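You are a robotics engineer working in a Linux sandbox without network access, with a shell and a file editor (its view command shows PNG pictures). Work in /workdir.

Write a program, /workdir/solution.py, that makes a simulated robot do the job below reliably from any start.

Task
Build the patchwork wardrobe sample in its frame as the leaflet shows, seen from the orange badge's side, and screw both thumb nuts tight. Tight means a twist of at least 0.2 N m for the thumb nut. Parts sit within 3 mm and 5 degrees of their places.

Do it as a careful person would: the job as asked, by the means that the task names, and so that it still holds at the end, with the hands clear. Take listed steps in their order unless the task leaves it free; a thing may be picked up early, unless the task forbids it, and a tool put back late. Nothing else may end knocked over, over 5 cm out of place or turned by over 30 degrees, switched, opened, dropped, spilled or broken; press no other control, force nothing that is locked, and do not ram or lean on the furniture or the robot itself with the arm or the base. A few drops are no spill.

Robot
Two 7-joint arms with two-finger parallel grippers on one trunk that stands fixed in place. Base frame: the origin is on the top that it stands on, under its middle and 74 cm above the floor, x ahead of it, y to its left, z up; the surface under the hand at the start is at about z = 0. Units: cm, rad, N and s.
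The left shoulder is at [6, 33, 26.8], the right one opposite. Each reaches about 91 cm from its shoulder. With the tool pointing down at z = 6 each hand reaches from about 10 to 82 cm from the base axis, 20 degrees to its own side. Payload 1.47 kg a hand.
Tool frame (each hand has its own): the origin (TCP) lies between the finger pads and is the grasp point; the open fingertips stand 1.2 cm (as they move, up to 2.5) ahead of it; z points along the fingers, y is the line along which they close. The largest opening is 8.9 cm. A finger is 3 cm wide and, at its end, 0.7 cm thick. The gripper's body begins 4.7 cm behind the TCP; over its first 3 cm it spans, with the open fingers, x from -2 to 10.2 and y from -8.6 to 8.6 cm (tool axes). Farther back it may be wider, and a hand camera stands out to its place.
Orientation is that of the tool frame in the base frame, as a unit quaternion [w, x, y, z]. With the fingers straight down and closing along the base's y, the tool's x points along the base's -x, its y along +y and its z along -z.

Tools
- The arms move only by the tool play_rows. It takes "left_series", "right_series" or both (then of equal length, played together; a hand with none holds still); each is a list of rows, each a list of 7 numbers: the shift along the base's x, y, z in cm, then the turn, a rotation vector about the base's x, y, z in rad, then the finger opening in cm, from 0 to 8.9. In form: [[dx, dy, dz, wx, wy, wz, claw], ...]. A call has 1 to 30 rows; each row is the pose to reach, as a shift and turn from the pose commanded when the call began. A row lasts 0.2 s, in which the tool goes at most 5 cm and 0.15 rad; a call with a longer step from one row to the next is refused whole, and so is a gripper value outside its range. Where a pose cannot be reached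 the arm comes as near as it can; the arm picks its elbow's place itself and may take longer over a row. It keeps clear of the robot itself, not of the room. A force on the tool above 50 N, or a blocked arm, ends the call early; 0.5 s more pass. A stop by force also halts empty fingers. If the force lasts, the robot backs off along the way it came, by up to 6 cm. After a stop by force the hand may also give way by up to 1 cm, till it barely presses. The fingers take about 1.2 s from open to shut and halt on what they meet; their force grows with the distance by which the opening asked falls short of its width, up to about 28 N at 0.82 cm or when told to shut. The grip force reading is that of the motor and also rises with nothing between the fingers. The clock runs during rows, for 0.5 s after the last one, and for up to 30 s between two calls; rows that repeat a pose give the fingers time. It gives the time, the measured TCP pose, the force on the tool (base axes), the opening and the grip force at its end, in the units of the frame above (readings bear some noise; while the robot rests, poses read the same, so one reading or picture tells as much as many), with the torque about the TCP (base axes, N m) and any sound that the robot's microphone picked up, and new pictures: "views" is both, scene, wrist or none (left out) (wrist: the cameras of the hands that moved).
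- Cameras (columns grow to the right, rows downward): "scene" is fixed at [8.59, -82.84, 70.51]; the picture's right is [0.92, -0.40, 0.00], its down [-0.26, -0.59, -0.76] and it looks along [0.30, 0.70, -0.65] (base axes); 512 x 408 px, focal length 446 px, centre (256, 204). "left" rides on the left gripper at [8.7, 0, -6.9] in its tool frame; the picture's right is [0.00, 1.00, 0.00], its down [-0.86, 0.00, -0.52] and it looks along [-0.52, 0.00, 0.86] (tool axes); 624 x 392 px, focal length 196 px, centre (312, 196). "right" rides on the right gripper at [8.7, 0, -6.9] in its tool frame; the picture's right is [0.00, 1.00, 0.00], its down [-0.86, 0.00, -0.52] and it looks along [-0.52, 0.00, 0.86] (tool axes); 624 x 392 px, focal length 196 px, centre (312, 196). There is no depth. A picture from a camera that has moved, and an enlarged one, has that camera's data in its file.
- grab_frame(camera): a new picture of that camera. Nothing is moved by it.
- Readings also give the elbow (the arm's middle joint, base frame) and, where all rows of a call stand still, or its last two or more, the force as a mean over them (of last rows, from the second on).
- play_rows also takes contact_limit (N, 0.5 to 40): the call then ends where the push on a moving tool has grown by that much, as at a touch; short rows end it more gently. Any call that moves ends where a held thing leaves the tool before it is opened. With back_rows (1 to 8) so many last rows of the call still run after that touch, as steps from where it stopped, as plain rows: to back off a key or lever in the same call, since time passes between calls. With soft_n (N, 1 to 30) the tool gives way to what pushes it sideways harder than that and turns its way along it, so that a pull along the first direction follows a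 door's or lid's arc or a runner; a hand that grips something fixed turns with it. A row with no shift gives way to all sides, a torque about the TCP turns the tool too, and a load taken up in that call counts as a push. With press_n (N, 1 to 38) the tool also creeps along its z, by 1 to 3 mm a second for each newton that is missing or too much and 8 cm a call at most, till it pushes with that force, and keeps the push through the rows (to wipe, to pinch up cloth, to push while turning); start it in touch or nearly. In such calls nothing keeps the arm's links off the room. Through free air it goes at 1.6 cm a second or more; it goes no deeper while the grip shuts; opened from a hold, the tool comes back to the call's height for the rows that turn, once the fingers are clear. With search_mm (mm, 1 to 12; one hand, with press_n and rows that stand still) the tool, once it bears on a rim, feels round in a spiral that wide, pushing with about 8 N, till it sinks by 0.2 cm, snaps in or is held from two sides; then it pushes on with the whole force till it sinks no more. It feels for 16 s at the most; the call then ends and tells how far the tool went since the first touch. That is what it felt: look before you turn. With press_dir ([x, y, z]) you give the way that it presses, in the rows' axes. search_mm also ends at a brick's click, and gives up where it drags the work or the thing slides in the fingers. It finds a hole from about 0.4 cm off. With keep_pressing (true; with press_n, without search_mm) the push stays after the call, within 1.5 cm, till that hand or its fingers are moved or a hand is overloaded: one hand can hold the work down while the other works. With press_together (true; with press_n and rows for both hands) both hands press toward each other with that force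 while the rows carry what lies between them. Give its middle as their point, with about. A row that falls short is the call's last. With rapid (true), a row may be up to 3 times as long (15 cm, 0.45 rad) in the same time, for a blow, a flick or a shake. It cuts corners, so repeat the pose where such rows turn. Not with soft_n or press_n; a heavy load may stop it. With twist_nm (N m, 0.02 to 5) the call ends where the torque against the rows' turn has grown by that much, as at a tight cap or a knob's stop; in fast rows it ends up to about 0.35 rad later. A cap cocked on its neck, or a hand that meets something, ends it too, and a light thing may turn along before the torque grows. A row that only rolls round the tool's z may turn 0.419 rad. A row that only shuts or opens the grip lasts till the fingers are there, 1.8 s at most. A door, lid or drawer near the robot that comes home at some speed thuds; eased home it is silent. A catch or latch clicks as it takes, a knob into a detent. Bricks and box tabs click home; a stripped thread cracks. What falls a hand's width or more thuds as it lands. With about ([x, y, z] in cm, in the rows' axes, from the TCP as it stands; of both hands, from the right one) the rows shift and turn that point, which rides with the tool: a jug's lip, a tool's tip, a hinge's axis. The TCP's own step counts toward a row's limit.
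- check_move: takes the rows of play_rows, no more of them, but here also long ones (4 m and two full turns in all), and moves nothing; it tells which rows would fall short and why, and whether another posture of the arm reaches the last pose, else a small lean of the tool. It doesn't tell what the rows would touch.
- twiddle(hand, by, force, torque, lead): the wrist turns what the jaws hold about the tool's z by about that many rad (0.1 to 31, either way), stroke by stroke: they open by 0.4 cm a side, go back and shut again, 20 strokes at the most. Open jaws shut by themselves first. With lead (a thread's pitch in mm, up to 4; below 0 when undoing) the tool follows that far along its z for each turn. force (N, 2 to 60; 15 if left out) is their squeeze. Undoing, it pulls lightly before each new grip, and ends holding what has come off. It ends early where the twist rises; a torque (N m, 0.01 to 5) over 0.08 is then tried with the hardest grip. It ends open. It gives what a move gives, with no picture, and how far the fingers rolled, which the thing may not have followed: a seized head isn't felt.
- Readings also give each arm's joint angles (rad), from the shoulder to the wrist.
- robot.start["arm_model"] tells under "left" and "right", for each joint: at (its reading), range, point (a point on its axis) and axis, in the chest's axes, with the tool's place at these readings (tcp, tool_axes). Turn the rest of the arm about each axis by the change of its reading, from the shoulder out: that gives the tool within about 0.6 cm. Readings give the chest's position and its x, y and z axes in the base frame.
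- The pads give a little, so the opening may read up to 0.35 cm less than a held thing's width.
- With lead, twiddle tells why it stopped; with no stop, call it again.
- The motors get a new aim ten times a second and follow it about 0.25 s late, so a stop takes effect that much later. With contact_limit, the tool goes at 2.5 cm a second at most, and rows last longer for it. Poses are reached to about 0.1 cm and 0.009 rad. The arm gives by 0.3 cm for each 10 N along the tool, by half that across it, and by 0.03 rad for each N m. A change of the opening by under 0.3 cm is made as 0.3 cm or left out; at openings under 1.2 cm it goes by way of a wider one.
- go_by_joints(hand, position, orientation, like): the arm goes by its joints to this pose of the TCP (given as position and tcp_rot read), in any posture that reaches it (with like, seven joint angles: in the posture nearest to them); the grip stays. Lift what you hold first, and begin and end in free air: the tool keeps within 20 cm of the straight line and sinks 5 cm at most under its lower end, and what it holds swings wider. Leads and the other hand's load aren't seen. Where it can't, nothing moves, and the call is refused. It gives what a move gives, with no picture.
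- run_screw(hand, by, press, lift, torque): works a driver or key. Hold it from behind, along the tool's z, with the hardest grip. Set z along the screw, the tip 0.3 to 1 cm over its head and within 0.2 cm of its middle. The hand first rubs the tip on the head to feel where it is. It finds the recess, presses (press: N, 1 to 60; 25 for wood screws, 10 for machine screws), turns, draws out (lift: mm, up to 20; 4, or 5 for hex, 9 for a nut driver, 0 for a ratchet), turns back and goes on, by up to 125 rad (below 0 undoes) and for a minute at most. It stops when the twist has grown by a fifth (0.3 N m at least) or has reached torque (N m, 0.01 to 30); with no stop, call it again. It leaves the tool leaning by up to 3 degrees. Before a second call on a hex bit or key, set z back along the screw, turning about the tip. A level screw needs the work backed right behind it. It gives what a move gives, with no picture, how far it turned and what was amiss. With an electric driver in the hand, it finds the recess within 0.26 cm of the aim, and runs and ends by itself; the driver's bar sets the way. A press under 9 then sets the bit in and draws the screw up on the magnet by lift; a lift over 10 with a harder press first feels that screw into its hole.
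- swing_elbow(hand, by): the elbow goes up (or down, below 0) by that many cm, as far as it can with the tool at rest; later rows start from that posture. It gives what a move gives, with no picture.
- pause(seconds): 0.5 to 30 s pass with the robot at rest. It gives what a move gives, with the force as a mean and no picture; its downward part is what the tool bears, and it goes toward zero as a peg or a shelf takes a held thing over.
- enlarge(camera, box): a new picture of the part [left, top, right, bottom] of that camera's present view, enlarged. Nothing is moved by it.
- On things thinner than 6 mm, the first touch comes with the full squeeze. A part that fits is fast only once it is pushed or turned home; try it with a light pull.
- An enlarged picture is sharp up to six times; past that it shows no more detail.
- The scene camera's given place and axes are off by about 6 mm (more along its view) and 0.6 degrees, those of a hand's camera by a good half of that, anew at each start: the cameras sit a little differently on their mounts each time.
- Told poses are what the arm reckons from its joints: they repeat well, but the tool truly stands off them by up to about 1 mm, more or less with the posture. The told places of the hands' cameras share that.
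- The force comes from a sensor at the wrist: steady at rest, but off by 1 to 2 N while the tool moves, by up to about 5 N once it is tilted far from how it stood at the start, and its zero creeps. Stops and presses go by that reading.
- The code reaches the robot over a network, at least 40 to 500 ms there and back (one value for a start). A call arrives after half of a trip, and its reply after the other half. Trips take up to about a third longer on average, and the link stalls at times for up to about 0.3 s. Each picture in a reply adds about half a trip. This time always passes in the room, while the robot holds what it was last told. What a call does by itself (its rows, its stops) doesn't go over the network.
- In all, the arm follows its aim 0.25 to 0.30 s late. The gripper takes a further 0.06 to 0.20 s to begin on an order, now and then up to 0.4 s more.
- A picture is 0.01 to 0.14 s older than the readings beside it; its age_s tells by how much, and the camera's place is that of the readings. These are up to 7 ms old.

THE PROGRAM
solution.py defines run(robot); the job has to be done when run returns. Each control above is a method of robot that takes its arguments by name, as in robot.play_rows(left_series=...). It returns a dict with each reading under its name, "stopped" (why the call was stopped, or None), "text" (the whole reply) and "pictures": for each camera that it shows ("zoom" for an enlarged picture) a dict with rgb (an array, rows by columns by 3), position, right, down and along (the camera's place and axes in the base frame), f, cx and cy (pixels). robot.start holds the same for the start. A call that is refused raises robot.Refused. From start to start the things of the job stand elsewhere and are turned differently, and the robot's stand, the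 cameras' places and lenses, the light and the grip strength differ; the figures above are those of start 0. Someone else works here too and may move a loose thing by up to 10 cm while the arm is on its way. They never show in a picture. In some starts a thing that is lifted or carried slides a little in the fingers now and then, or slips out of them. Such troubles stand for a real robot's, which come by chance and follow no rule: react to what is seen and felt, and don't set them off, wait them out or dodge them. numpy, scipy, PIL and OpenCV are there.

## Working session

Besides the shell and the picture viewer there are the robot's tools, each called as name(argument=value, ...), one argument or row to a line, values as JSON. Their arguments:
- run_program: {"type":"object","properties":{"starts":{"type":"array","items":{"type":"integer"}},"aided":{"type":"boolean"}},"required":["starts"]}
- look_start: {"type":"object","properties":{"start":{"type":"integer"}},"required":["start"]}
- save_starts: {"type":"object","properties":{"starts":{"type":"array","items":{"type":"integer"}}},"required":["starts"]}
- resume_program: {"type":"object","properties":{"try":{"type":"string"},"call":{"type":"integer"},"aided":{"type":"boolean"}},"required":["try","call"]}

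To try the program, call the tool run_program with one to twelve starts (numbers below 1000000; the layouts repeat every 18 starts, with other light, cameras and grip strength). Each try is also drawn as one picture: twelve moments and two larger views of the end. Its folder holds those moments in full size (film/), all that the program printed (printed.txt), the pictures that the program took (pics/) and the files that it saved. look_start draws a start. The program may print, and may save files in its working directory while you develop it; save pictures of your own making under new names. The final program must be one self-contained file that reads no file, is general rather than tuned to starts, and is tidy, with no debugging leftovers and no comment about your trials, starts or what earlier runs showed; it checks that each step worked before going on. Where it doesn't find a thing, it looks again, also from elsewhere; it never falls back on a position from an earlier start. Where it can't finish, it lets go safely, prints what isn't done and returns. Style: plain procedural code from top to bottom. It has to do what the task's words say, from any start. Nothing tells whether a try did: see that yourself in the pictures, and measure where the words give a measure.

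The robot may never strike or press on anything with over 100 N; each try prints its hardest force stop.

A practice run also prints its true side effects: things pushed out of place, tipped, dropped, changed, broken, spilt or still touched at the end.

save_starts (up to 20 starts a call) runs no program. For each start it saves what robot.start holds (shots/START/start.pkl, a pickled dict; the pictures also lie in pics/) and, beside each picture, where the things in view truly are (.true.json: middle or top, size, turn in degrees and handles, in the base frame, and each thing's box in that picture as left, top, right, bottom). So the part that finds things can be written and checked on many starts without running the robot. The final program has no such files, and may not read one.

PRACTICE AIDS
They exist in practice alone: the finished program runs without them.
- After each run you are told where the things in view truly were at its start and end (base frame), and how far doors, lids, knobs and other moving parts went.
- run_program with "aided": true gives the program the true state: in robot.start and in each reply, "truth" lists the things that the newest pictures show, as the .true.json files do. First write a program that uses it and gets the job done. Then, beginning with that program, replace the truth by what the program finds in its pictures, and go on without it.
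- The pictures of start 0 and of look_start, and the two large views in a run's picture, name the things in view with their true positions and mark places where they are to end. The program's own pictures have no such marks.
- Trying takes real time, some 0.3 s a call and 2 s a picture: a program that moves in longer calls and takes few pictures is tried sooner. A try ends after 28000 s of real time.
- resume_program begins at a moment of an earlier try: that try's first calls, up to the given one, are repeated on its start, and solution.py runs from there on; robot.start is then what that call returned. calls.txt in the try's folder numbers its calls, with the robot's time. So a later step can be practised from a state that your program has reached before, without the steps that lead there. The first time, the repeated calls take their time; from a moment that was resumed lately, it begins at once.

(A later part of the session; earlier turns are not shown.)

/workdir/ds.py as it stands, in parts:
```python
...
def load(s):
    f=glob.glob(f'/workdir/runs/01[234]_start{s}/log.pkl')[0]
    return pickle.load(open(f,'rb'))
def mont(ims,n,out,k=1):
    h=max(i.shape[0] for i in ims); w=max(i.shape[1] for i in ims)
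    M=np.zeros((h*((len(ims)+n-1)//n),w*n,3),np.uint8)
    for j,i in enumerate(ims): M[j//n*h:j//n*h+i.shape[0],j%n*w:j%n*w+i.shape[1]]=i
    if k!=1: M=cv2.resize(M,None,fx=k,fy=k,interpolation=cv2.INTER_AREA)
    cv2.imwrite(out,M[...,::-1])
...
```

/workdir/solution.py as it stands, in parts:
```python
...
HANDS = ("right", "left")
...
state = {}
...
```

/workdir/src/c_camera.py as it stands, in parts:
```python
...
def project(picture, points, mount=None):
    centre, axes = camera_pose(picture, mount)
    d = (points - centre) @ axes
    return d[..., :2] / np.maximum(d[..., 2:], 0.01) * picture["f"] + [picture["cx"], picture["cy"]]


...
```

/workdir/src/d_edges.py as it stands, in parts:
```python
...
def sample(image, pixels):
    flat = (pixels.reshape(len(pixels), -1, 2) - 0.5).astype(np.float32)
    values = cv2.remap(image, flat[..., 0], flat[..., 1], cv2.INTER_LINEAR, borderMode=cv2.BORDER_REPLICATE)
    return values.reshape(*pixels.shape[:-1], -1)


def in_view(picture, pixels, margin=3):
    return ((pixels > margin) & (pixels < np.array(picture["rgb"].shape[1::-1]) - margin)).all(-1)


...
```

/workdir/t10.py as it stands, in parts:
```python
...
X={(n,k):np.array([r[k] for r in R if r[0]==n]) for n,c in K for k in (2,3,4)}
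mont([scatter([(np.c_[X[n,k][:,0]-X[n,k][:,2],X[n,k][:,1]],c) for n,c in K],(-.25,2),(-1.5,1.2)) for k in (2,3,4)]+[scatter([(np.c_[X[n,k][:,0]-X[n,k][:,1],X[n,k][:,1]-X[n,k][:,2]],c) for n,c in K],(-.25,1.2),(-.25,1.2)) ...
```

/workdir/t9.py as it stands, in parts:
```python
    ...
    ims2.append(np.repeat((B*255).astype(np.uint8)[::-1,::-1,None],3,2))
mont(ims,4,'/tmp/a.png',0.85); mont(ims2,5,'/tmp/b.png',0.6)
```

```bash
cd /workdir; cat src/c_camera.py src/d_edges.py src/e_shapes.py
```

```text
# ---------------------------------------------------------------- cameras

def keep_picture(hand, picture):
    picture = dict(picture, hand=hand)
    picture["told"] = np.column_stack([picture["right"], picture["down"], picture["along"]])
    return picture


def zoom_pictures(hand, points, most=6.0):
    """A list with an enlarged picture that just holds the points; empty if they are out of view."""
    position, axes = measured(hand)
    view = dict(hand=hand, position=position + axes @ CAMERA, told=axes @ CAMERA_AXES, **state["lens"][hand])
    pixels = project(view, np.reshape(points, (-1, 3)))
    low, high = np.clip(pixels.min(0), 0, [624, 392]), np.clip(pixels.max(0), 0, [624, 392])
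    if (high - low).min() <= 0:
        return []
    width = int(np.clip(max(*((high - low) * [1, 624 / 392]), 624 / most), 0, 624))
    size = np.array([width, int(width * 392 / 624)])
    corner = np.clip((low + high - size) / 2, 0, [624, 392] - size).astype(int)
    box = [int(v) for v in (*corner, *(corner + size))]
    return [keep_picture(hand, robot.enlarge(camera=hand, box=box)["pictures"]["zoom"])]


def camera_pose(picture, mount=None):
    mount = state["mount"][picture["hand"]] if mount is None else mount
    return picture["position"] + picture["told"] @ mount[:3], picture["told"] @ turn(mount[3:])


def project(picture, points, mount=None):
    centre, axes = camera_pose(picture, mount)
    d = (points - centre) @ axes
    return d[..., :2] / np.maximum(d[..., 2:], 0.01) * picture["f"] + [picture["cx"], picture["cy"]]


def on_plane(picture, pixel, height):
    """Where the ray through a pixel meets a level plane."""
    centre, axes = camera_pose(picture)
    ray = axes @ [pixel[0] - picture["cx"], pixel[1] - picture["cy"], picture["f"]]
    return centre + ray * (height - centre[2]) / ray[2]


def cube(centre, size):
    """The eight corners of an upright box."""
    signs = np.array([[x, y, z] for x in (-1, 1) for y in (-1, 1) for z in (-1, 1)])
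    return np.asarray(centre) + signs * np.asarray(size) / 2


# ---------------------------------------------------------------- fitting outlines to pictures

def strokes(corners, step):
    """An open line through the corners, cut into short strokes (n, 2, 3)."""
    pieces = []
    for a, b in zip(corners, corners[1:]):
        points = np.linspace(a, b, int(np.ceil(np.linalg.norm(np.subtract(b, a)) / step)) + 1)
        pieces.append(np.stack([points[:-1], points[1:]], 1))
    return np.concatenate(pieces)


def oblong(x0, x1, y0, y1, z, step):
    """Strokes round a level face, anticlockwise from above; reversed, they go round a hole."""
    x0, x1, y0, y1 = *sorted((x0, x1)), *sorted((y0, y1))
    return strokes([[x0, y0, z], [x1, y0, z], [x1, y1, z], [x0, y1, z], [x0, y0, z]], step)


def ring(x, y, z, radius):
    return strokes([[x, y, z] + radius * heading(a) for a in np.linspace(0, 2 * np.pi, 13)], 9.0)


def placed(shape, position, angle):
    return shape @ turn(angle * UP).T + position


def sample(image, pixels):
    flat = (pixels.reshape(len(pixels), -1, 2) - 0.5).astype(np.float32)
    values = cv2.remap(image, flat[..., 0], flat[..., 1], cv2.INTER_LINEAR, borderMode=cv2.BORDER_REPLICATE)
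    return values.reshape(*pixels.shape[:-1], -1)


def in_view(picture, pixels, margin=3):
    return ((pixels > margin) & (pixels < np.array(picture["rgb"].shape[1::-1]) - margin)).all(-1)


def find_edges(picture, ends, search, reach, bright):
    """The edge point near each stroke (in pixels), after the common shift that suits them all.

    With bright, only edges count that are brighter on the stroke's inner side.
    """
    middle, along = ends.mean(1), ends[:, 1] - ends[:, 0]
    normal = along[:, ::-1] * [1, -1] / np.maximum(np.linalg.norm(along, axis=1, keepdims=True), 1e-6)
    half = int(2 * (1.42 * search + reach)) + 3
    offsets = np.arange(-half - 1, half + 2) / 2
    grid = (middle[:, None, None] + offsets[:, None, None] * normal[:, None, None]
            + np.linspace(-0.35, 0.35, 5)[:, None] * along[:, None, None])
    profile = sample(cv2.GaussianBlur(picture["rgb"].astype(np.float32), (0, 0), 0.7), grid).mean(2)
    slope, offsets = profile[:, 2:] - profile[:, :-2], offsets[1:-1]
    strength = np.maximum(1.7 * slope[..., 0], 0) if bright else np.linalg.norm(slope, axis=2)
    peak = (strength == ndimage.maximum_filter1d(strength, 3)) & (strength > 4)
    peak[:, [0, -1]] = False
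    worth = peak * strength / (strength + 12)
    expected = np.zeros(len(ends))
    if search:
        steps = np.linspace(-search, search, 2 * int(min(1.5 * search / reach + 3, 20)) + 1)
        shifts = np.stack(np.meshgrid(steps, steps), -1).reshape(-1, 2)
        spread = ndimage.gaussian_filter1d(worth, reach)
        score = np.take_along_axis(spread, np.rint(2 * normal @ shifts.T).astype(int) + half, 1).sum(0)
        expected = normal @ shifts[np.argmax(score * (1 - 0.05 * (shifts ** 2).sum(1) / search ** 2))]
    worth *= np.maximum(1 - ((offsets - expected[:, None]) / (reach + 0.3)) ** 2, 0)
    hit = np.flatnonzero(worth.max(1) > 0)
    k = worth[hit].argmax(1)
    before, top, after = (strength[hit, k + i] for i in (-1, 0, 1))
    offset = offsets[k] + 0.25 * (before - after) / (before - 2 * top + after - 1e-6)
    return hit, middle[hit] + offset[:, None] * normal[hit], normal[hit]


def fit_outline(pictures, outline, guess, spread, rounds, bright=False, mount=None):
    """Finds the figures for which outline(figures, picture) lies on the pictures' edges.

    Each round gives how far (cm) to search and how far a single edge may be off. Gives the
    figures and the share of the strokes in view that lie on an edge.
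    """
    def pixels(figures, picture, chosen=slice(None)):
        return project(picture, outline(figures, picture)[chosen], mount and mount(figures, picture))

    def misses(figures):
        return np.concatenate([((pixels(figures, picture, chosen).mean(1) - point) * normal).sum(1) / noise
                               for picture, chosen, point, normal, noise in found] + [[]])

    def costs(figures):
        miss = misses(figures)
        return np.r_[np.sign(miss) * np.sqrt(np.log1p(miss ** 2)), (figures - guess) / spread]

    figures = guess = np.array(guess, float)
    for search, reach in rounds:
        found, total = [], 0
        for picture in pictures:
            ends = pixels(figures, picture)
            shown = np.flatnonzero(in_view(picture, ends).all(1))
            if len(shown) > 3:
                distance = np.linalg.norm(outline(figures, picture)[shown].mean(1) - picture["position"], axis=1)
                scale = picture["f"] / np.median(distance)
                hit, point, normal = find_edges(picture, ends[shown], search * scale, max(reach * scale, 1.2), bright)
                found.append((picture, shown[hit], point, normal, np.hypot(0.3, 0.3 * (search + reach) * scale)))
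                total += len(shown)
        figures = least_squares(costs, figures, x_scale=spread, max_nfev=25, ftol=1e-5).x
    return figures, (np.abs(misses(figures)) < 2).sum() / max(total, 1)


def frame_base():
    """The badge, the bottom rail and its two sockets."""
    sockets = [oblong(-0.52, 0.52, y - 0.79, y + 0.79, SILL, 0.6)[:, ::-1] for y in (-BAY_PITCH / 2, BAY_PITCH / 2)]
    rail = [strokes([[1.2 * s, -16 * s, SILL], [1.2 * s, 16 * s, SILL]], 1.5) for s in (-1, 1)]
    return np.concatenate([oblong(-4, -2, -7, 7, 1.7, 1.0), *rail, *sockets])


def upright_top(web, flanges):
    """The top of a stile or post, whose web and flanges span these ranges of y."""
    lips = [oblong(0.75 * s, 0.93 * s, *flanges, 0, 0.4) for s in (-1, 1)]
    return np.concatenate([oblong(-0.56, 0.56, *web, 0, 0.4), *lips])


def post_top(side):
    return upright_top((-0.4 * side, 0.8 * side), (-side, 0.8 * side)) + [0, 1.5 * BAY_PITCH * side, POST_TOP]


def part_top(kind):
    """What a camera at its x end sees of a part from above."""
    length, width, height = SIZE[kind]
    if kind == "stile":
        return upright_top((-0.4, 0.4), (-1, 1))
    if kind == "nut":
        return np.concatenate([ring(0, 0, 0, 0.52), ring(0, 0, 0, 0.32)[:, ::-1]])
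    x, y = length / 2, width / 2
    sides = [strokes([[-x, s * y, 0], [x, s * y, 0]], 1.0) for s in (-1, 1)]
    ends = [strokes([[s * x, -y, 0], [s * x, y, 0]], 0.25) for s in (-1, 1)]
    if kind == "rail":
        return np.concatenate(sides + ends + [ring(s * BAY_PITCH / 2, 0, 0, 0.435) for s in (-1, 1)])
    return np.concatenate(sides + ends + [strokes([[x, -y, -height], [x, y, -height]], 0.25)])


def part_in_hand(kind):
    """What the hand's camera sees of a part that it holds."""
    length, width, height = SIZE[kind]
    if kind == "stile":
        flange = [[0.74, -1, -6], [0.74, -1, -16.4], [0.74, 1, -16.4], [0.74, 1, -6]]
        return np.concatenate([strokes(flange[:2], 1.5), strokes(flange[1:3], 0.25), strokes(flange[2:], 1.5),
                               strokes([[0.45, -0.6, -18.5], [0.45, 0.6, -18.5]], 0.2),
                               strokes([[0.93, -0.9, 0], [0.93, 0.9, 0]], 0.25), ring(0, 0, 1.0, 0.21)])
    if kind in PANELS:
        corners = [strokes([[length / 2, y, 0], [length / 2, y, -height]], 1.0) for y in (-width / 2, width / 2)]
        return np.concatenate([part_top(kind), *corners])
    return part_top(kind)
```

```bash
cd /workdir; cat src/f_survey.py src/g_plan.py
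```

```text
# ---------------------------------------------------------------- finding things

CELL = 0.25
# Top faces against the table's colour, as logarithms: red - green, green - blue, green; and how far these vary.
COLOURS = {"white": ([0.12, 0.11, 0.53], [0.08, 0.08, 0.2]), "dark": ([0.12, 0.12, -0.12], [0.08, 0.08, 0.2]),
           "red": ([0.39, 0.16, 0.17], [0.08, 0.08, 0.25]), "brown": ([0.36, 0.42, -0.05], [0.08, 0.1, 0.25]),
           "brass": ([0.28, 0.62, 0.3], [0.15, 0.2, 0.35]), "metal": ([0.1, 0.1, 0.5], [0.1, 0.1, 0.3]),
           "black": ([0.14, 0.2, -0.6], [0.12, 0.2, 0.4]), "stand": ([0.13, 0.12, -0.9], [0.08, 0.08, 0.5])}


def look_round(shift):
    """Enlarged pictures of the whole table, from six places over each hand's half."""
    pictures = []
    for hand in HANDS:
        park(OTHER[hand])
        for radius, azimuth in ((30, 1.1), (30, 0), (30, -1.0), (52, -0.38), (52, 0.18), (52, 0.75)):
            azimuth = SIDE[hand] * (azimuth + shift)
            travel(hand, (around(hand, radius, azimuth, 38.0), pointing_down(azimuth)))
            for box in ([0, 0, 352, 221], [272, 0, 624, 221]):
                pictures.append(keep_picture(hand, robot.enlarge(camera=hand, box=box)["pictures"]["zoom"]))
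    return pictures


def find_badge(pictures):
    """The middle of the orange badge, or None."""
    found = []
    for picture in pictures:
        red, green, blue = np.moveaxis(picture["rgb"].astype(float), 2, 0)
        orange = ((red > 1.5 * green) & (red > 1.8 * blue) & (red > 110)).astype(np.uint8)
        orange = cv2.morphologyEx(orange, cv2.MORPH_CLOSE, np.ones((7, 7), np.uint8))
        for contour in cv2.findContours(orange, cv2.RETR_EXTERNAL, cv2.CHAIN_APPROX_NONE)[0]:
            if len(contour) > 40:
                points = np.float32([on_plane(picture, pixel + 0.5, 1.7)[:2] for pixel in contour[::2, 0]])
                middle, sides, _ = cv2.minAreaRect(points)
                found.append((abs(max(sides) - 14) + 3 * abs(min(sides) - 2), *middle, direction_of(points)))
    return min(found)[1:] if found and min(found)[0] < 3.0 else None


def direction_of(points):
    """The direction square to a row of points that leads away from the robot."""
    x, y = np.linalg.svd(points - points.mean(0), full_matrices=False)[2][1]
    return np.arctan(y / x)


def viewpoint(hand, target, bearing, height):
    """A pose in reach from which the camera, about that high and towards the bearing, looks at the target."""
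    axes = pointing_down(bearing)
    sight = axes @ [-np.sin(0.36), 0, np.cos(0.36)]
    position = target + sight * (height - target[2]) / sight[2] - axes @ CAMERA
    radius, azimuth = polar(hand, position)
    position = around(hand, np.clip(radius, 27, farthest(position[2]) - 6), azimuth, position[2])
    for _ in range(3):
        ray = target - position - axes @ CAMERA
        axes = turn(shortest_turn(sight, ray / np.linalg.norm(ray))) @ pointing_down(bearing)
    return position, axes


def calibrate(hand, badge, pictures):
    """Finds how the hand's camera sits on its mount, and the frame's place as this arm reckons it."""
    def outline(figures, picture):
        return placed(picture.get("shape", base), [*figures[6:8], 0], figures[8])

    def mount(figures, picture):
        return figures[:6]

    base, yaw = frame_base(), badge[2]
    middle = np.r_[badge[:2], 0] + 3 * heading(yaw)
    park(OTHER[hand])
    bases, posts = [], []
    for roll in (-2.1, -0.7, 0.7, 2.1):
        travel(hand, viewpoint(hand, middle + 2 * UP, polar(hand, middle)[1] + roll, 41.0))
        bases += zoom_pictures(hand, placed(cube([-1, 0, 3], [9, 18, 3]), middle, yaw), 4.0)
        for side in (-1, 1):
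            box = placed(cube([0, 1.5 * BAY_PITCH * side, POST_TOP], [3, 3, 1]), middle, yaw)
            posts += [dict(picture, shape=post_top(side)) for picture in zoom_pictures(hand, box)]
    spread = np.array([0.4, 0.4, 0.8, 0.008, 0.008, 0.008, 2, 2, 0.1])
    figures, _ = fit_outline(bases, outline, np.r_[np.zeros(6), middle[:2], yaw], spread,
                             [(2.0, 0.4), (1.0, 0.25), (0.4, 0.15)], True, mount)
    figures, _ = fit_outline(bases + posts + [p for p in pictures if p["hand"] == hand], outline, figures, spread,
                             [(1.0, 0.2), (0.5, 0.12), (0.1, 0.1), (0, 0.1)], True, mount)
    share = fit_outline(bases, outline, figures, spread / 100, [(0, 0.15)], True, mount)[1]
    print("CAL", hand, figures.round(3), round(share, 2))  # DEV
    if share < 0.6:
        raise Trouble("the frame was not seen clearly")
    state["mount"][hand], state["frame"][hand] = figures[:6], (np.r_[figures[6:8], 0], figures[8])


def seen_from_above(picture, points):
    """The picture's colours (as logarithms) at a grid of points, and how well it shows each."""
    pixels = project(picture, points)
    ray = points - picture["position"]
    distance = np.linalg.norm(ray, axis=-1)
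    above_fingers = ray @ picture["told"][:, 1] < 0.13 * ray @ picture["told"][:, 2]
    weight = np.clip(-ray[..., 2] / distance, 0, 1) ** 2 * np.minimum(50 / distance, 1.3) ** 2
    colours = np.log(sample(picture["rgb"].astype(np.float32), pixels) + 10)
    return colours, (weight * (in_view(picture, pixels) & above_fingers)).astype(np.float32)


def edge_field(pictures, grid):
    """How well the pictures agree on edges in the grid's plane, as doubled directions in complex numbers."""
    total, weights = np.zeros(grid.shape[:2], np.complex64), np.full(grid.shape[:2], 0.6)
    for picture in pictures:
        rows, columns = np.nonzero(seen_from_above(picture, grid[::8, ::8])[1] > 0.05)
        if len(rows):
            part = np.s_[8 * rows.min():8 * rows.max() + 8, 8 * columns.min():8 * columns.max() + 8]
            colours, weight = seen_from_above(picture, grid[part])
            doubled = ((cv2.Scharr(colours, -1, 0, 1) + 1j * cv2.Scharr(colours, -1, 1, 0)) ** 2).sum(2)
            total[part] += weight * doubled / (cv2.dilate(np.abs(doubled), np.ones((3, 3))) + 3.0)
            weights[part] += weight
    return total / weights


def face_pattern(length, width):
    """Strokes with weights: where a top face has edges, and where it has none."""
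    x, y = length / 2, width / 2
    if length == width < 3:
        pieces = [(ring(0, 0, 0, x - 0.03), 1.0), (ring(0, 0, 0, x + 0.8), -0.3)]
    elif length == width:
        pieces = [(oblong(-x, x, -y, y, 0, CELL), 1.0)]
    else:
        pieces = [(strokes([[-x, 0, 0], [x, 0, 0]], CELL), -0.35)]
        for s in (-1, 1):
            pieces += [(strokes([[-x, s * y, 0], [x, s * y, 0]], CELL), 0.35),
                       (strokes([[s * x, -0.7 * y, 0], [s * x, 0.7 * y, 0]], 0.2), 0.15)]
            pieces += [(strokes([[t * (x + 0.5), s * y, 0], [t * (x + 2), s * y, 0]], CELL), -0.08) for t in (-1, 1)]
    return np.concatenate([p for p, _ in pieces]), np.concatenate([np.full(len(p), w / len(p)) for p, w in pieces])


def best_matches(field, grid, length, width):
    """The likeliest places (score, position, angle) of a top face in the edge field."""
    shape, weights = face_pattern(length, width)
    spectrum = fft.fft2(field.astype(np.complex64))
    best, best_angle = np.full(field.shape, -9.0), np.zeros(field.shape)
    for angle in np.arange(0, np.pi if length > width else np.pi / 2, 0.5 / length):
        ends = placed(shape, 0, angle)[..., :2]
        corner, rest = np.divmod(ends.mean(1) / CELL, 1)
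        along = ends[:, 1] - ends[:, 0]
        wanted = -weights * np.exp(2j * np.arctan2(along[:, 1], along[:, 0]))
        kernel = np.zeros(field.shape, np.complex64)
        for step in ([0, 0], [0, 1], [1, 0], [1, 1]):
            np.add.at(kernel, tuple((corner + step).astype(int).T), wanted * np.abs(1 - rest - step).prod(1))
        score = fft.ifft2(spectrum * np.conj(fft.fft2(kernel))).real
        best_angle[score > best] = angle
        best = np.maximum(best, score)
    peaks = zip(*np.nonzero(best == ndimage.maximum_filter(best, 9)))
    return [(best[at], grid[at].astype(float), best_angle[at]) for at in sorted(peaks, key=lambda at: -best[at])[:25]]


def face_colour(pictures, points, table):
    values = []
    for picture in pictures:
        colours, weight = seen_from_above(picture, points[None])
        values += list(colours[weight > 0.15] - table[picture["hand"]])
    red, green, blue = np.percentile(values, 25, axis=0) if values else (9, 0, 9)
    return np.array([red - green, green - blue, green])


def bare_table(pictures, grid):
    """The share of the views that show bare table at each point of the grid, and the table's colour in each camera."""
    views = [(picture["hand"], *seen_from_above(picture, grid)) for picture in pictures]
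    table = {}
    for hand in HANDS:
        colours = np.concatenate([c[w > 0.1] for h, c, w in views if h == hand])
        blueness = colours[:, 2] - colours[:, 0]
        table[hand] = np.median(colours[blueness > np.percentile(blueness, 30)], axis=0)
    bare = 0.02 + sum(w * ((c - table[h]) @ [-1, 0, 1] > -0.17) * (np.abs((c - table[h])[..., 1] + 0.05) < 0.45)
                      for h, c, w in views)
    return bare / (0.02 + sum(w for _, _, w in views)), table


def find_easel(bare, grid):
    """Boxes that step up the leaflet's easel, which is the largest thing behind the frame."""
    behind = (bare < 0.2) & (grid[..., 0] > state["frame"]["right"][0][0] + 6)
    labels, count = ndimage.label(ndimage.binary_opening(behind, np.ones((25, 25))))
    if not count:
        return []
    points = grid[labels == 1 + np.argmax(np.bincount(labels.ravel())[1:])][:, :2].copy()
    yaw = (np.radians(cv2.minAreaRect(points)[2]) + np.pi / 4) % (np.pi / 2) - np.pi / 4
    local = points @ turn(yaw * UP)[:2, :2]
    (front, right), left = local.min(0), local[:, 1].max()
    return [(turn(yaw * UP) @ [front + 9 * rise + 10, (left + right) / 2, EASEL_TOP * (rise + 1 / 6)],
             yaw, 10.0, (left - right) / 2) for rise in np.arange(6) / 6]


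def apart(one, other):
    """The least distance between the middle lines of two things."""
    lines = [placed(np.linspace([-0.5, 0, 0], [0.5, 0, 0], 20) * (thing["face"][0] - thing["face"][1]),
                    thing["position"], thing["angle"])[:, :2] for thing in (one, other)]
    return np.linalg.norm(lines[0][:, None] - lines[1], axis=2).min()


def resting_ways(kind):
    """How a part may be met: (length and width of the face that shows, its height, how it rests)."""
    length, width, height = SIZE[kind]
    if kind == "stile":
        return [((6.0, 6.0), STAND_FLOOR, "stand")]
    return [((length, width), height, "table")] + [((length, width), height + RACK_FLOOR, "rack")] * (kind in PANELS)


def could_be_there(position):
    """Whether a loose part may be at this place: not in the frame, the easel, the robot or a stand emptied before."""
    taken = [frame_box(4.5, 20.0)] + state["easel"][:1] + [(p, 0.0, 4.0, 4.0) for p in state["empty stands"]]
    return (clearance(position[None] * [1, 1, 0], taken) > 0 and np.hypot(*position[:2]) > 5.0
            and all(polar(hand, position)[0] > 6.5 for hand in HANDS))


def find_parts(pictures, wanted):
    """Finds the wanted parts, each given as (kind, colour), and notes what else stands on the table."""
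    def under(field, points):
        return ndimage.map_coordinates(field, ((points - coarse[0, 0])[:, :2] / (2 * CELL)).T, order=1).mean()

    across = np.arange(-64, 64, CELL) + state["frame"]["right"][0][1]
    grid = np.float32(np.meshgrid(np.arange(-10, 80, CELL), across, [0], indexing="ij"))[..., 0].transpose(1, 2, 0)
    coarse = grid[::2, ::2]
    bare, table = bare_table(pictures, coarse)
    wide = ndimage.binary_opening(bare < 0.25, np.ones((9, 9)))
    state["easel"], state["clutter"] = find_easel(bare, coarse), coarse[wide][::3]
    choices = []
    for kind in {kind for kind, _ in wanted}:
        for (length, width), height, rest in resting_ways(kind):
            level = grid + np.float32(height * UP)
            inside = np.linspace([-0.4 * length, 0, 0], [0.4 * length, 0, 0], 9)
            if length == width:
                inside = ring(0, 0, 0, 0.3 * length)[:, 0]
            outside = oblong(-length / 2 - 1, length / 2 + 1, -width / 2 - 1.6, width / 2 + 1.6, 0, 1.0)[:, 0]
            for score, position, angle in best_matches(edge_field(pictures, level), level, length, width):
                if not could_be_there(position):
                    continue
                points = placed(inside, position, angle)
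                if rest == "rack":
                    doubt = 0.6 - under(wide.astype(float), points)
                else:
                    doubt = max(0.55 - under(bare, placed(outside, position, angle)), under(bare, points) - 0.5)
                colour = face_colour(pictures, points, table)
                for name in {name for k, name in wanted if k == kind}:
                    usual, spread = COLOURS["stand" if rest == "stand" else name]
                    odd = np.linalg.norm((colour - usual) / spread) - 1
                    choices.append(dict(kind=kind, colour=name, position=position, angle=angle, rest=rest,
                                        face=(length, width), score=score - max(doubt, 0) - 0.1 * max(odd, 0)))
                    choices[-1]["dev"] = (round(doubt, 2), colour.round(2), round(odd, 1))  # DEV
    parts, missing = [], list(wanted)
    for part in sorted(choices, key=lambda part: -part["score"]):
        name = part["kind"], part["colour"]
        if part["score"] > 0.2 and name in missing and all(apart(part, other) > 1.2 for other in parts):
            missing.remove(name)
            parts.append(part)
    state["choices"] = choices  # DEV
    for part in parts:
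        if part["rest"] == "stand":
            part["position"] = part["position"] + SIZE["stile"][2] * UP
    state["parts"] = parts
    return missing


# ---------------------------------------------------------------- planning

def frame_box(half_depth, half_length):
    middle, yaw = state["frame"]["right"]
    return middle + STUD_TOP * UP, yaw, half_depth, half_length


def clearance(points, boxes):
    """The least distance from points to upright boxes, each (middle of its top, angle, half length, half width)."""
    least = np.inf
    for top, angle, *half in boxes:
        local = (points - top) @ turn(angle * UP)
        beyond = np.c_[np.abs(local[:, :2]) - half, local[:, 2]]
        least = min(least, (np.linalg.norm(np.maximum(beyond, 0), axis=1) + np.minimum(beyond.max(1), 0)).min())
    return least
```

View /workdir/start0/pics/000_scene.png

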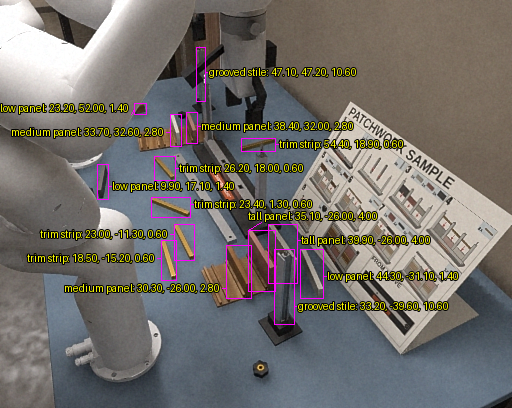

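```bash
cd /workdir; cat tdev.py ds.py t11.py mont.py; ls runs; cat shots/0/pics/000_scene.true.json | head -c 2500
```

```text
import sys,time,glob,numpy as np
np.set_printoptions(suppress=True,linewidth=200)
from ds import *
for f in sorted(glob.glob('/workdir/src/[a-w]_*.py')): exec(compile(open(f).read(),f,'exec'))
def draw(p,ends,k=1,col=(0,255,0),im=None):
    if im is None: im=cv2.resize(p['rgb'].copy(),None,fx=k,fy=k,interpolation=cv2.INTER_CUBIC)
    for e in ends:
        m=e.mean(0); e=m+(e-m)*0.6
        uv=np.clip((e*k-0.5)*16,-1e6,1e6).astype(int); cv2.line(im,tuple(uv[0]),tuple(uv[1]),col,1,cv2.LINE_AA,4)
    return im
def truth(s):
    T={}
    for f in glob.glob(f'/workdir/shots/{s%18}/pics/*.true.json'):
        for t in json.load(open(f))['things']: T[(t['name'],*t['centre'])]=t
    return list(T.values())
import pickle,glob,json,numpy as np,cv2
def load(s):
    f=glob.glob(f'/workdir/runs/01[234]_start{s}/log.pkl')[0]
    return pickle.load(open(f,'rb'))
def mont(ims,n,out,k=1):
    h=max(i.shape[0] for i in ims); w=max(i.shape[1] for i in ims)
    M=np.zeros((h*((len(ims)+n-1)//n),w*n,3),np.uint8)
    for j,i in enumerate(ims): M[j//n*h:j//n*h+i.shape[0],j%n*w:j%n*w+i.shape[1]]=i
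    if k!=1: M=cv2.resize(M,None,fx=k,fy=k,interpolation=cv2.INTER_AREA)
    cv2.imwrite(out,M[...,::-1])
def scatter(sets,xr,yr,size=420):
    im=np.full((size,size,3),255,np.uint8)
    f=lambda x,y:(int((x-xr[0])/(xr[1]-xr[0])*size),int(size-(y-yr[0])/(yr[1]-yr[0])*size))
    for v in np.arange(-4,4,.5):
        cv2.line(im,f(v,yr[0]),f(v,yr[1]),(0,0,0) if v==0 else (220,220,220)); cv2.line(im,f(xr[0],v),f(xr[1],v),(0,0,0) if v==0 else (220,220,220))
    for X,c in sets:
        for x,y in X: cv2.circle(im,f(x,y),2,c,-1)
    return im
from tdev import *
C=pickle.load(open('calib.pkl','rb'))
for s in map(int,sys.argv[1:]):
    L=load(s); t=time.time()
    state.update({'mount':{h:C[s][h][:6] for h in HANDS},'frame':{h:(np.r_[C[s][h][6:8],0],C[s][h][8]) for h in HANDS},'empty stands':[]})
    pics=[p for t_,p in L if t_ in('survey','cwide')]
    miss=find_parts(pics,[x[:2] for x in STEPS])
    P=state['parts']; T=truth(s)
    bad=[(t_['name'],t_['centre']) for t_ in T if not any(np.hypot(*(p['position'][:2]-t_['centre'][:2]))<.8 and abs(p['position'][2]+(p['kind']=='stile')-t_['foot_top_z'][1])<.15 for p in P)]
    rest=[c for c in sorted(state['choices'],key=lambda c:-c['score']) if all(apart(c,p)>1.2 for p in P)][:2]
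    f=lambda p:f"{p['kind']}/{p['colour']}/{p['rest']} {p['score']:.2f} {p['position'][:2].round()} {p['dev']}"
    print(s,'miss',miss,'bad',bad,'easel',len(state['easel']),round(time.time()-t),'\n   low:',[f(p) for p in P[-2:]],'\n   next:',[f(p) for p in rest])
    pickle.dump({k:state[k] for k in ('parts','easel','clutter','frame')},open(f'/tmp/world{s}.pkl','wb'))
import sys,cv2,numpy as np,os
out=sys.argv[1]; nc=int(sys.argv[2]); fs=sys.argv[3:]
ims=[cv2.imread(f) for f in fs]
H=max(i.shape[0] for i in ims);W=max(i.shape[1] for i in ims)
nr=(len(ims)+nc-1)//nc
M=np.zeros((H*nr,W*nc,3),np.uint8)
for k,(im,f) in enumerate(zip(ims,fs)):
    im=im.copy(); cv2.putText(im,os.path.basename(f)[:-4],(3,14),0,0.5,(0,255,255),1)
    M[(k//nc)*H:(k//nc)*H+im.shape[0],(k%nc)*W:(k%nc)*W+im.shape[1]]=im
cv2.imwrite(out,M)
002_start2
003_start6
004_start0
005_start0
006_start0
007_start0
008_start0
009_start0
010_start0
011_start0
012_start20
013_start18
013_start19
013_start21
013_start22
013_start23
013_start24
013_start25
013_start26
013_start27
014_start28
014_start29
014_start30
014_start31
014_start32
014_start33
014_start34
014_start35
015_start0
{"time_s": 0.0, "things": [{"name": "grooved stile", "centre": [47.1, 47.2, 10.6], "size": [2.0, 1.9, 19.6], "yaw": -84.0, "tilt": 0, "foot_top_z": [0.8, 20.4], "box": [196, 47, 205, 101]}, {"name": "grooved stile", "centre": [33.2, -39.6, 10.6], "size": [2.0, 1.9, 19.6], "yaw": -83.0, "tilt": 0, "foot_top_z": [0.8, 20.4], "box": [274, 249, 294, 324]}, {"name": "tall panel", "centre": [43.2, 31.4, 4.0], "size": [11.0, 1.0, 6.8], "yaw": -97.0, "tilt": 0, "foot_top_z": [0.6, 7.4]}, {"name": "trim strip", "centre": [26.2, 18.0, 0.6], "size": [11.0, 1.0, 1.2], "yaw": -80.0, "tilt": 0, "foot_top_z": [0.0, 1.2], "box": [154, 156, 175, 180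]}, {"name": "medium panel", "centre": [30.3, -26.0, 2.8], "size": [11.0, 1.0, 4.4], "yaw": -90.0, "tilt": 0, "foot_top_z": [0.6, 5.0], "box": [226, 245, 251, 298]}, {"name": "trim strip", "centre": [23.0, -11.3, 0.6], "size": [11.0, 1.0, 1.2], "yaw": -88.0, "tilt": 0, "foot_top_z": [0.0, 1.2], "box": [174, 224, 194, 260]}, {"name": "low panel", "centre": [44.3, -31.1, 1.4], "size": [11.0, 1.0, 2.8], "yaw": -100.0, "tilt": 0, "foot_top_z": [0.0, 2.8], "box": [300, 249, 323, 298]}, {"name": "medium panel", "centre": [38.4, 32.0, 2.8], "size": [11.0, 1.0, 4.4], "yaw": -97.0, "tilt": 0, "foot_top_z": [0.6, 5.0], "box": [186, 112, 197, 143]}, {"name": "trim strip", "centre": [18.5, -15.2, 0.6], "size": [11.0, 1.0, 1.2], "yaw": -93.0, "tilt": 0, "foot_top_z": [0.0, 1.2], "box": [161, 240, 176, 280]}, {"name": "tall panel", "centre": [39.9, -26.0, 4.0], "size": [11.0, 1.0, 6.8], "yaw": -90.0, "tilt": 0, "foot_top_z": [0.6, 7.4], "box": [268, 224, 297, 283]}, {"name": "trim strip", "centre": [54.4, 18.9, 0.6], "size": [11.0, 1.0, 1.2], "yaw": 4.0, "tilt": 0, "foot_top_z": [0.0, 1.2], "box": [241, 138, 275, 151]}, {"name": "low panel", "centre": [9.9, 17.1, 1.4], "size": [11.0, 1.0, 2.8], "yaw": 75.0, "tilt": 0, "foot_top_z": [0.0, 2.8], "box": [97, 164, 108, 199]}, {"name": "medium panel", "centre": [33.7, 32.6, 2.8], "size": [11.0, 1.0, 4.4], "yaw": -97.0, "tilt": 0, "foot_top_z": [0.6, 5.0], "box": [170, 114, 181, 146]}, {"name": "trim strip", "centre": [23.4, 1.3, 0.6], "size": [11.0, 1.0, 1.2], "yaw": 127.0, "tilt": 0, "foot_top_z": [0.0, 1.2], "box": [151, 197, 190, 217]}, {"name": "low panel", "centre": [23.2, 52.0, 1.4], "size": [11.0, 1.0, 2.8], "yaw": -175.0, "tilt": 0, "foot_top_z": [0.0, 2.8], "box": [134, 103, 146, 114]}, {"name": "tall panel", "centre": [35.1, -26.0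, 4.0], "size": [11.0, 1.0, 6.8], "yaw": -90.0, "tilt": 0,
```

```bash
cd /workdir; cat > t12.py <<'E'
from tdev import *
C=pickle.load(open('calib.pkl','rb'))
# rectify the leaflet plane in the best survey picture of each layout
out=[]
for s in range(18,36):
    L=load(s); W=pickle.load(open(f'/tmp/world{s}.pkl','rb')) if glob.glob(f'/tmp/world{s}.pkl') else None
    state.update({'mount':{h:C[s][h][:6] for h in HANDS}})
    pics=[p for t_,p in L if t_ in('survey','cwide')]
    e=W['easel'][0] if W else None
    print(s,None if e is None else (np.round(e[0],1),round(e[1],2),e[2],round(e[3],1)),C[s]['right'][6:8].round(1))
E
ls /tmp/world*.pkl | wc -l; python3 t12.py; ls pics | head -30; ls runs/007_start0/pics | head
```

```text
18
18 (array([ 58.5, -31.8,   4.6]), np.float64(0.0), 10.0, np.float64(20.7)) [40.4  3.9]
19 (array([ 59. , -45.7,   4.6]), np.float64(0.0), 10.0, np.float64(19.2)) [35.5 -1. ]
20 (array([ 67. , -63.8,   4.6]), np.float64(0.0), 10.0, np.float64(23.3)) [ 40.5 -26. ]
21 (array([ 66.5, -50.3,   4.6]), np.float64(0.0), 10.0, np.float64(19.7)) [40.6 -6.1]
22 (array([ 66. , -49.3,   4.6]), np.float64(0.0), 10.0, np.float64(20.8)) [40.4 -6. ]
23 (array([ 64.5, -59.1,   4.6]), np.float64(0.0), 10.0, np.float64(21.0)) [ 40.5 -16.1]
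24 (array([ 61. , -43.1,   4.6]), np.float64(0.0), 10.0, np.float64(20.3)) [40.5 -5.9]
25 (array([ 65.5, -46.7,   4.6]), np.float64(0.0), 10.0, np.float64(23.2)) [ 40.4 -10.9]
26 (array([ 64.5, -35.4,   4.6]), np.float64(0.0), 10.0, np.float64(20.5)) [40.4  4.1]
27 (array([ 47. , -33.7,   4.6]), np.float64(0.0), 10.0, np.float64(20.8)) [30.5 -1. ]
28 (array([ 66.5, -43.9,   4.6]), np.float64(0.0), 10.0, np.float64(20.5)) [40.6 -0.9]
29 (array([ 64.5, -49.7,   4.6]), np.float64(0.0), 10.0, np.float64(20.2)) [40.6 -6. ]
30 (array([ 58.5, -30.7,   4.6]), np.float64(0.0), 10.0, np.float64(20.8)) [35.5  9. ]
31 (array([ 61.5, -20.1,   4.6]), np.float64(0.0), 10.0, np.float64(19.7)) [40.3 24.1]
32 (array([ 64.5, -39.2,   4.6]), np.float64(0.0), 10.0, np.float64(20.7)) [40.5 -1. ]
33 (array([ 66.5, -28.5,   4.6]), np.float64(0.0), 10.0, np.float64(21.0)) [40.5 14. ]
34 (array([ 66. , -69.7,   4.6]), np.float64(0.0), 10.0, np.float64(20.3)) [ 40.5 -26. ]
35 (array([ 60.5, -34.9,   4.6]), np.float64(0.0), 10.0, np.float64(20.0)) [35.5  9.1]
000_left.json
000_left.png
000_right.json
000_right.png
000_scene.json
000_scene.png
004_right.json
004_right.png
005_zoom.json
005_zoom.png
```

```bash
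cd /workdir; cat > t12.py <<'E'
from tdev import *
C=pickle.load(open('calib.pkl','rb'))
def rect(p,front,yc,k=14):
    u=np.arange(-27,27,1/k); v=np.arange(32,-3,-1/k)
    U,V=np.meshgrid(u,v)
    P=np.stack([front+V*9.5/28.6,yc-U,V*27/28.6],-1)
    px=project(p,P); ok=in_view(p,px)
    im=sample(p['rgb'],px); im[~ok]=0
    ray=P[len(v)//2,len(u)//2]-p['position']; d=np.linalg.norm(ray)
    return im, ok[3*k:-3*k,7*k:-7*k].mean()**3*p['f']/d*abs(ray/d@[0.94,0,-.33])**.5
sift=cv2.SIFT_create(); ref=None; out=[]
for s in range(18,36):
    L=load(s); W=pickle.load(open(f'/tmp/world{s}.pkl','rb'))
    state.update({'mount':{h:C[s][h][:6] for h in HANDS}})
    pics=[p for t_,p in L if t_ in('survey','cwide')]
    e=W['easel'][0]
    R=sorted([rect(p,e[0][0]-10,e[0][1]) for p in pics],key=lambda r:-r[1])
    im=R[0][0].copy(); cv2.putText(im,str(s),(3,24),0,1,(255,255,0),2)
    out.append(im)
mont(out[:9],3,'/tmp/a.png',.62); mont(out[9:],3,'/tmp/b.png',.62)
E
python3 t12.py
```

```text
(no output)
```

View /tmp/a.png

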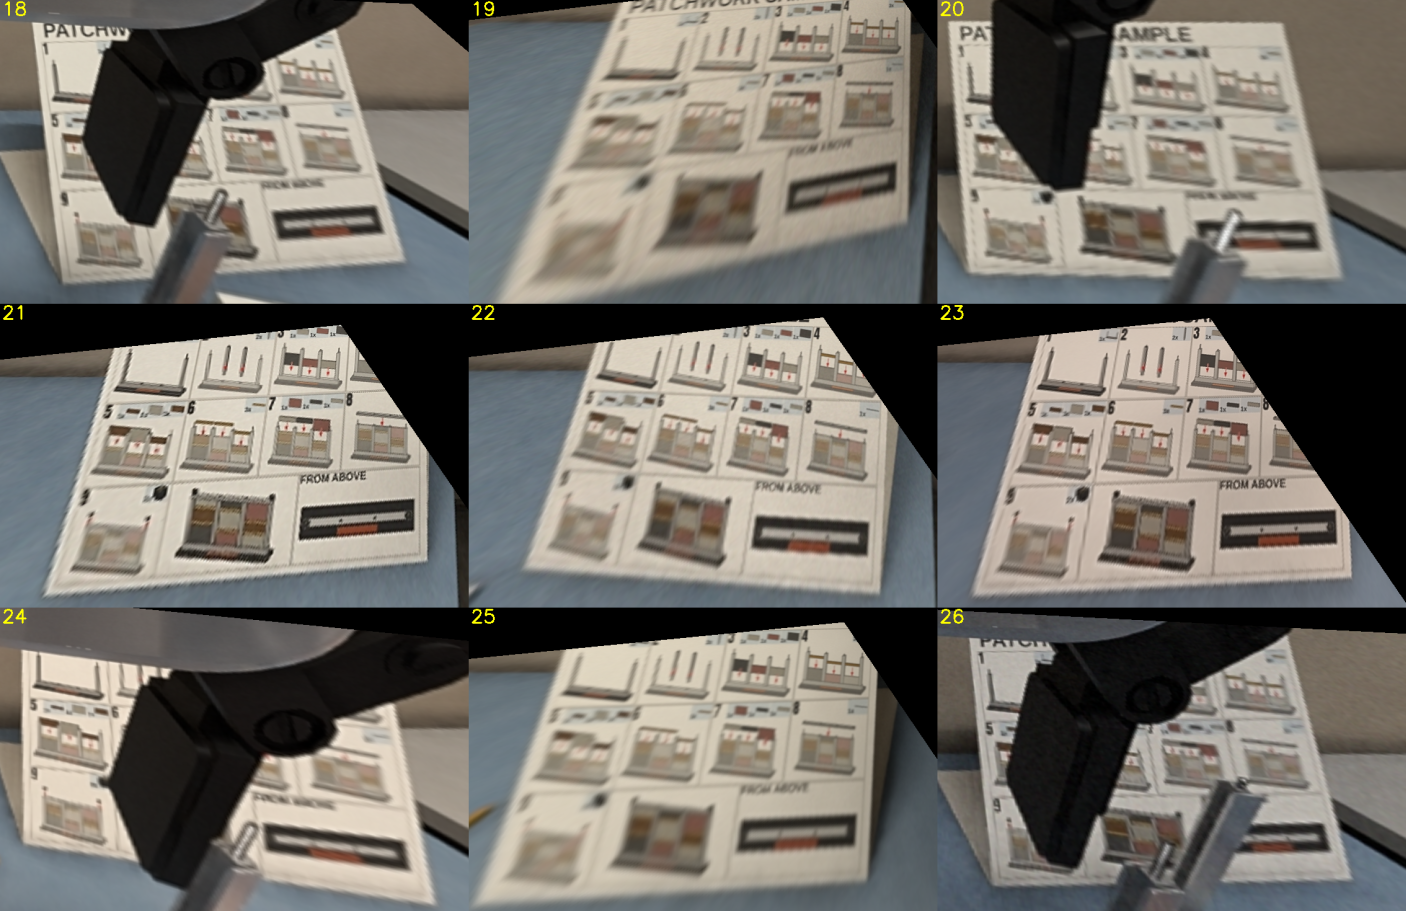

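```bash
cd /workdir; python3 - <<'E'
import cv2
im=cv2.imread('/tmp/b.png'); cv2.imwrite('/tmp/b.png',cv2.resize(im,None,fx=.8,fy=.8,interpolation=cv2.INTER_AREA))
E
```

```text
(no output)
```

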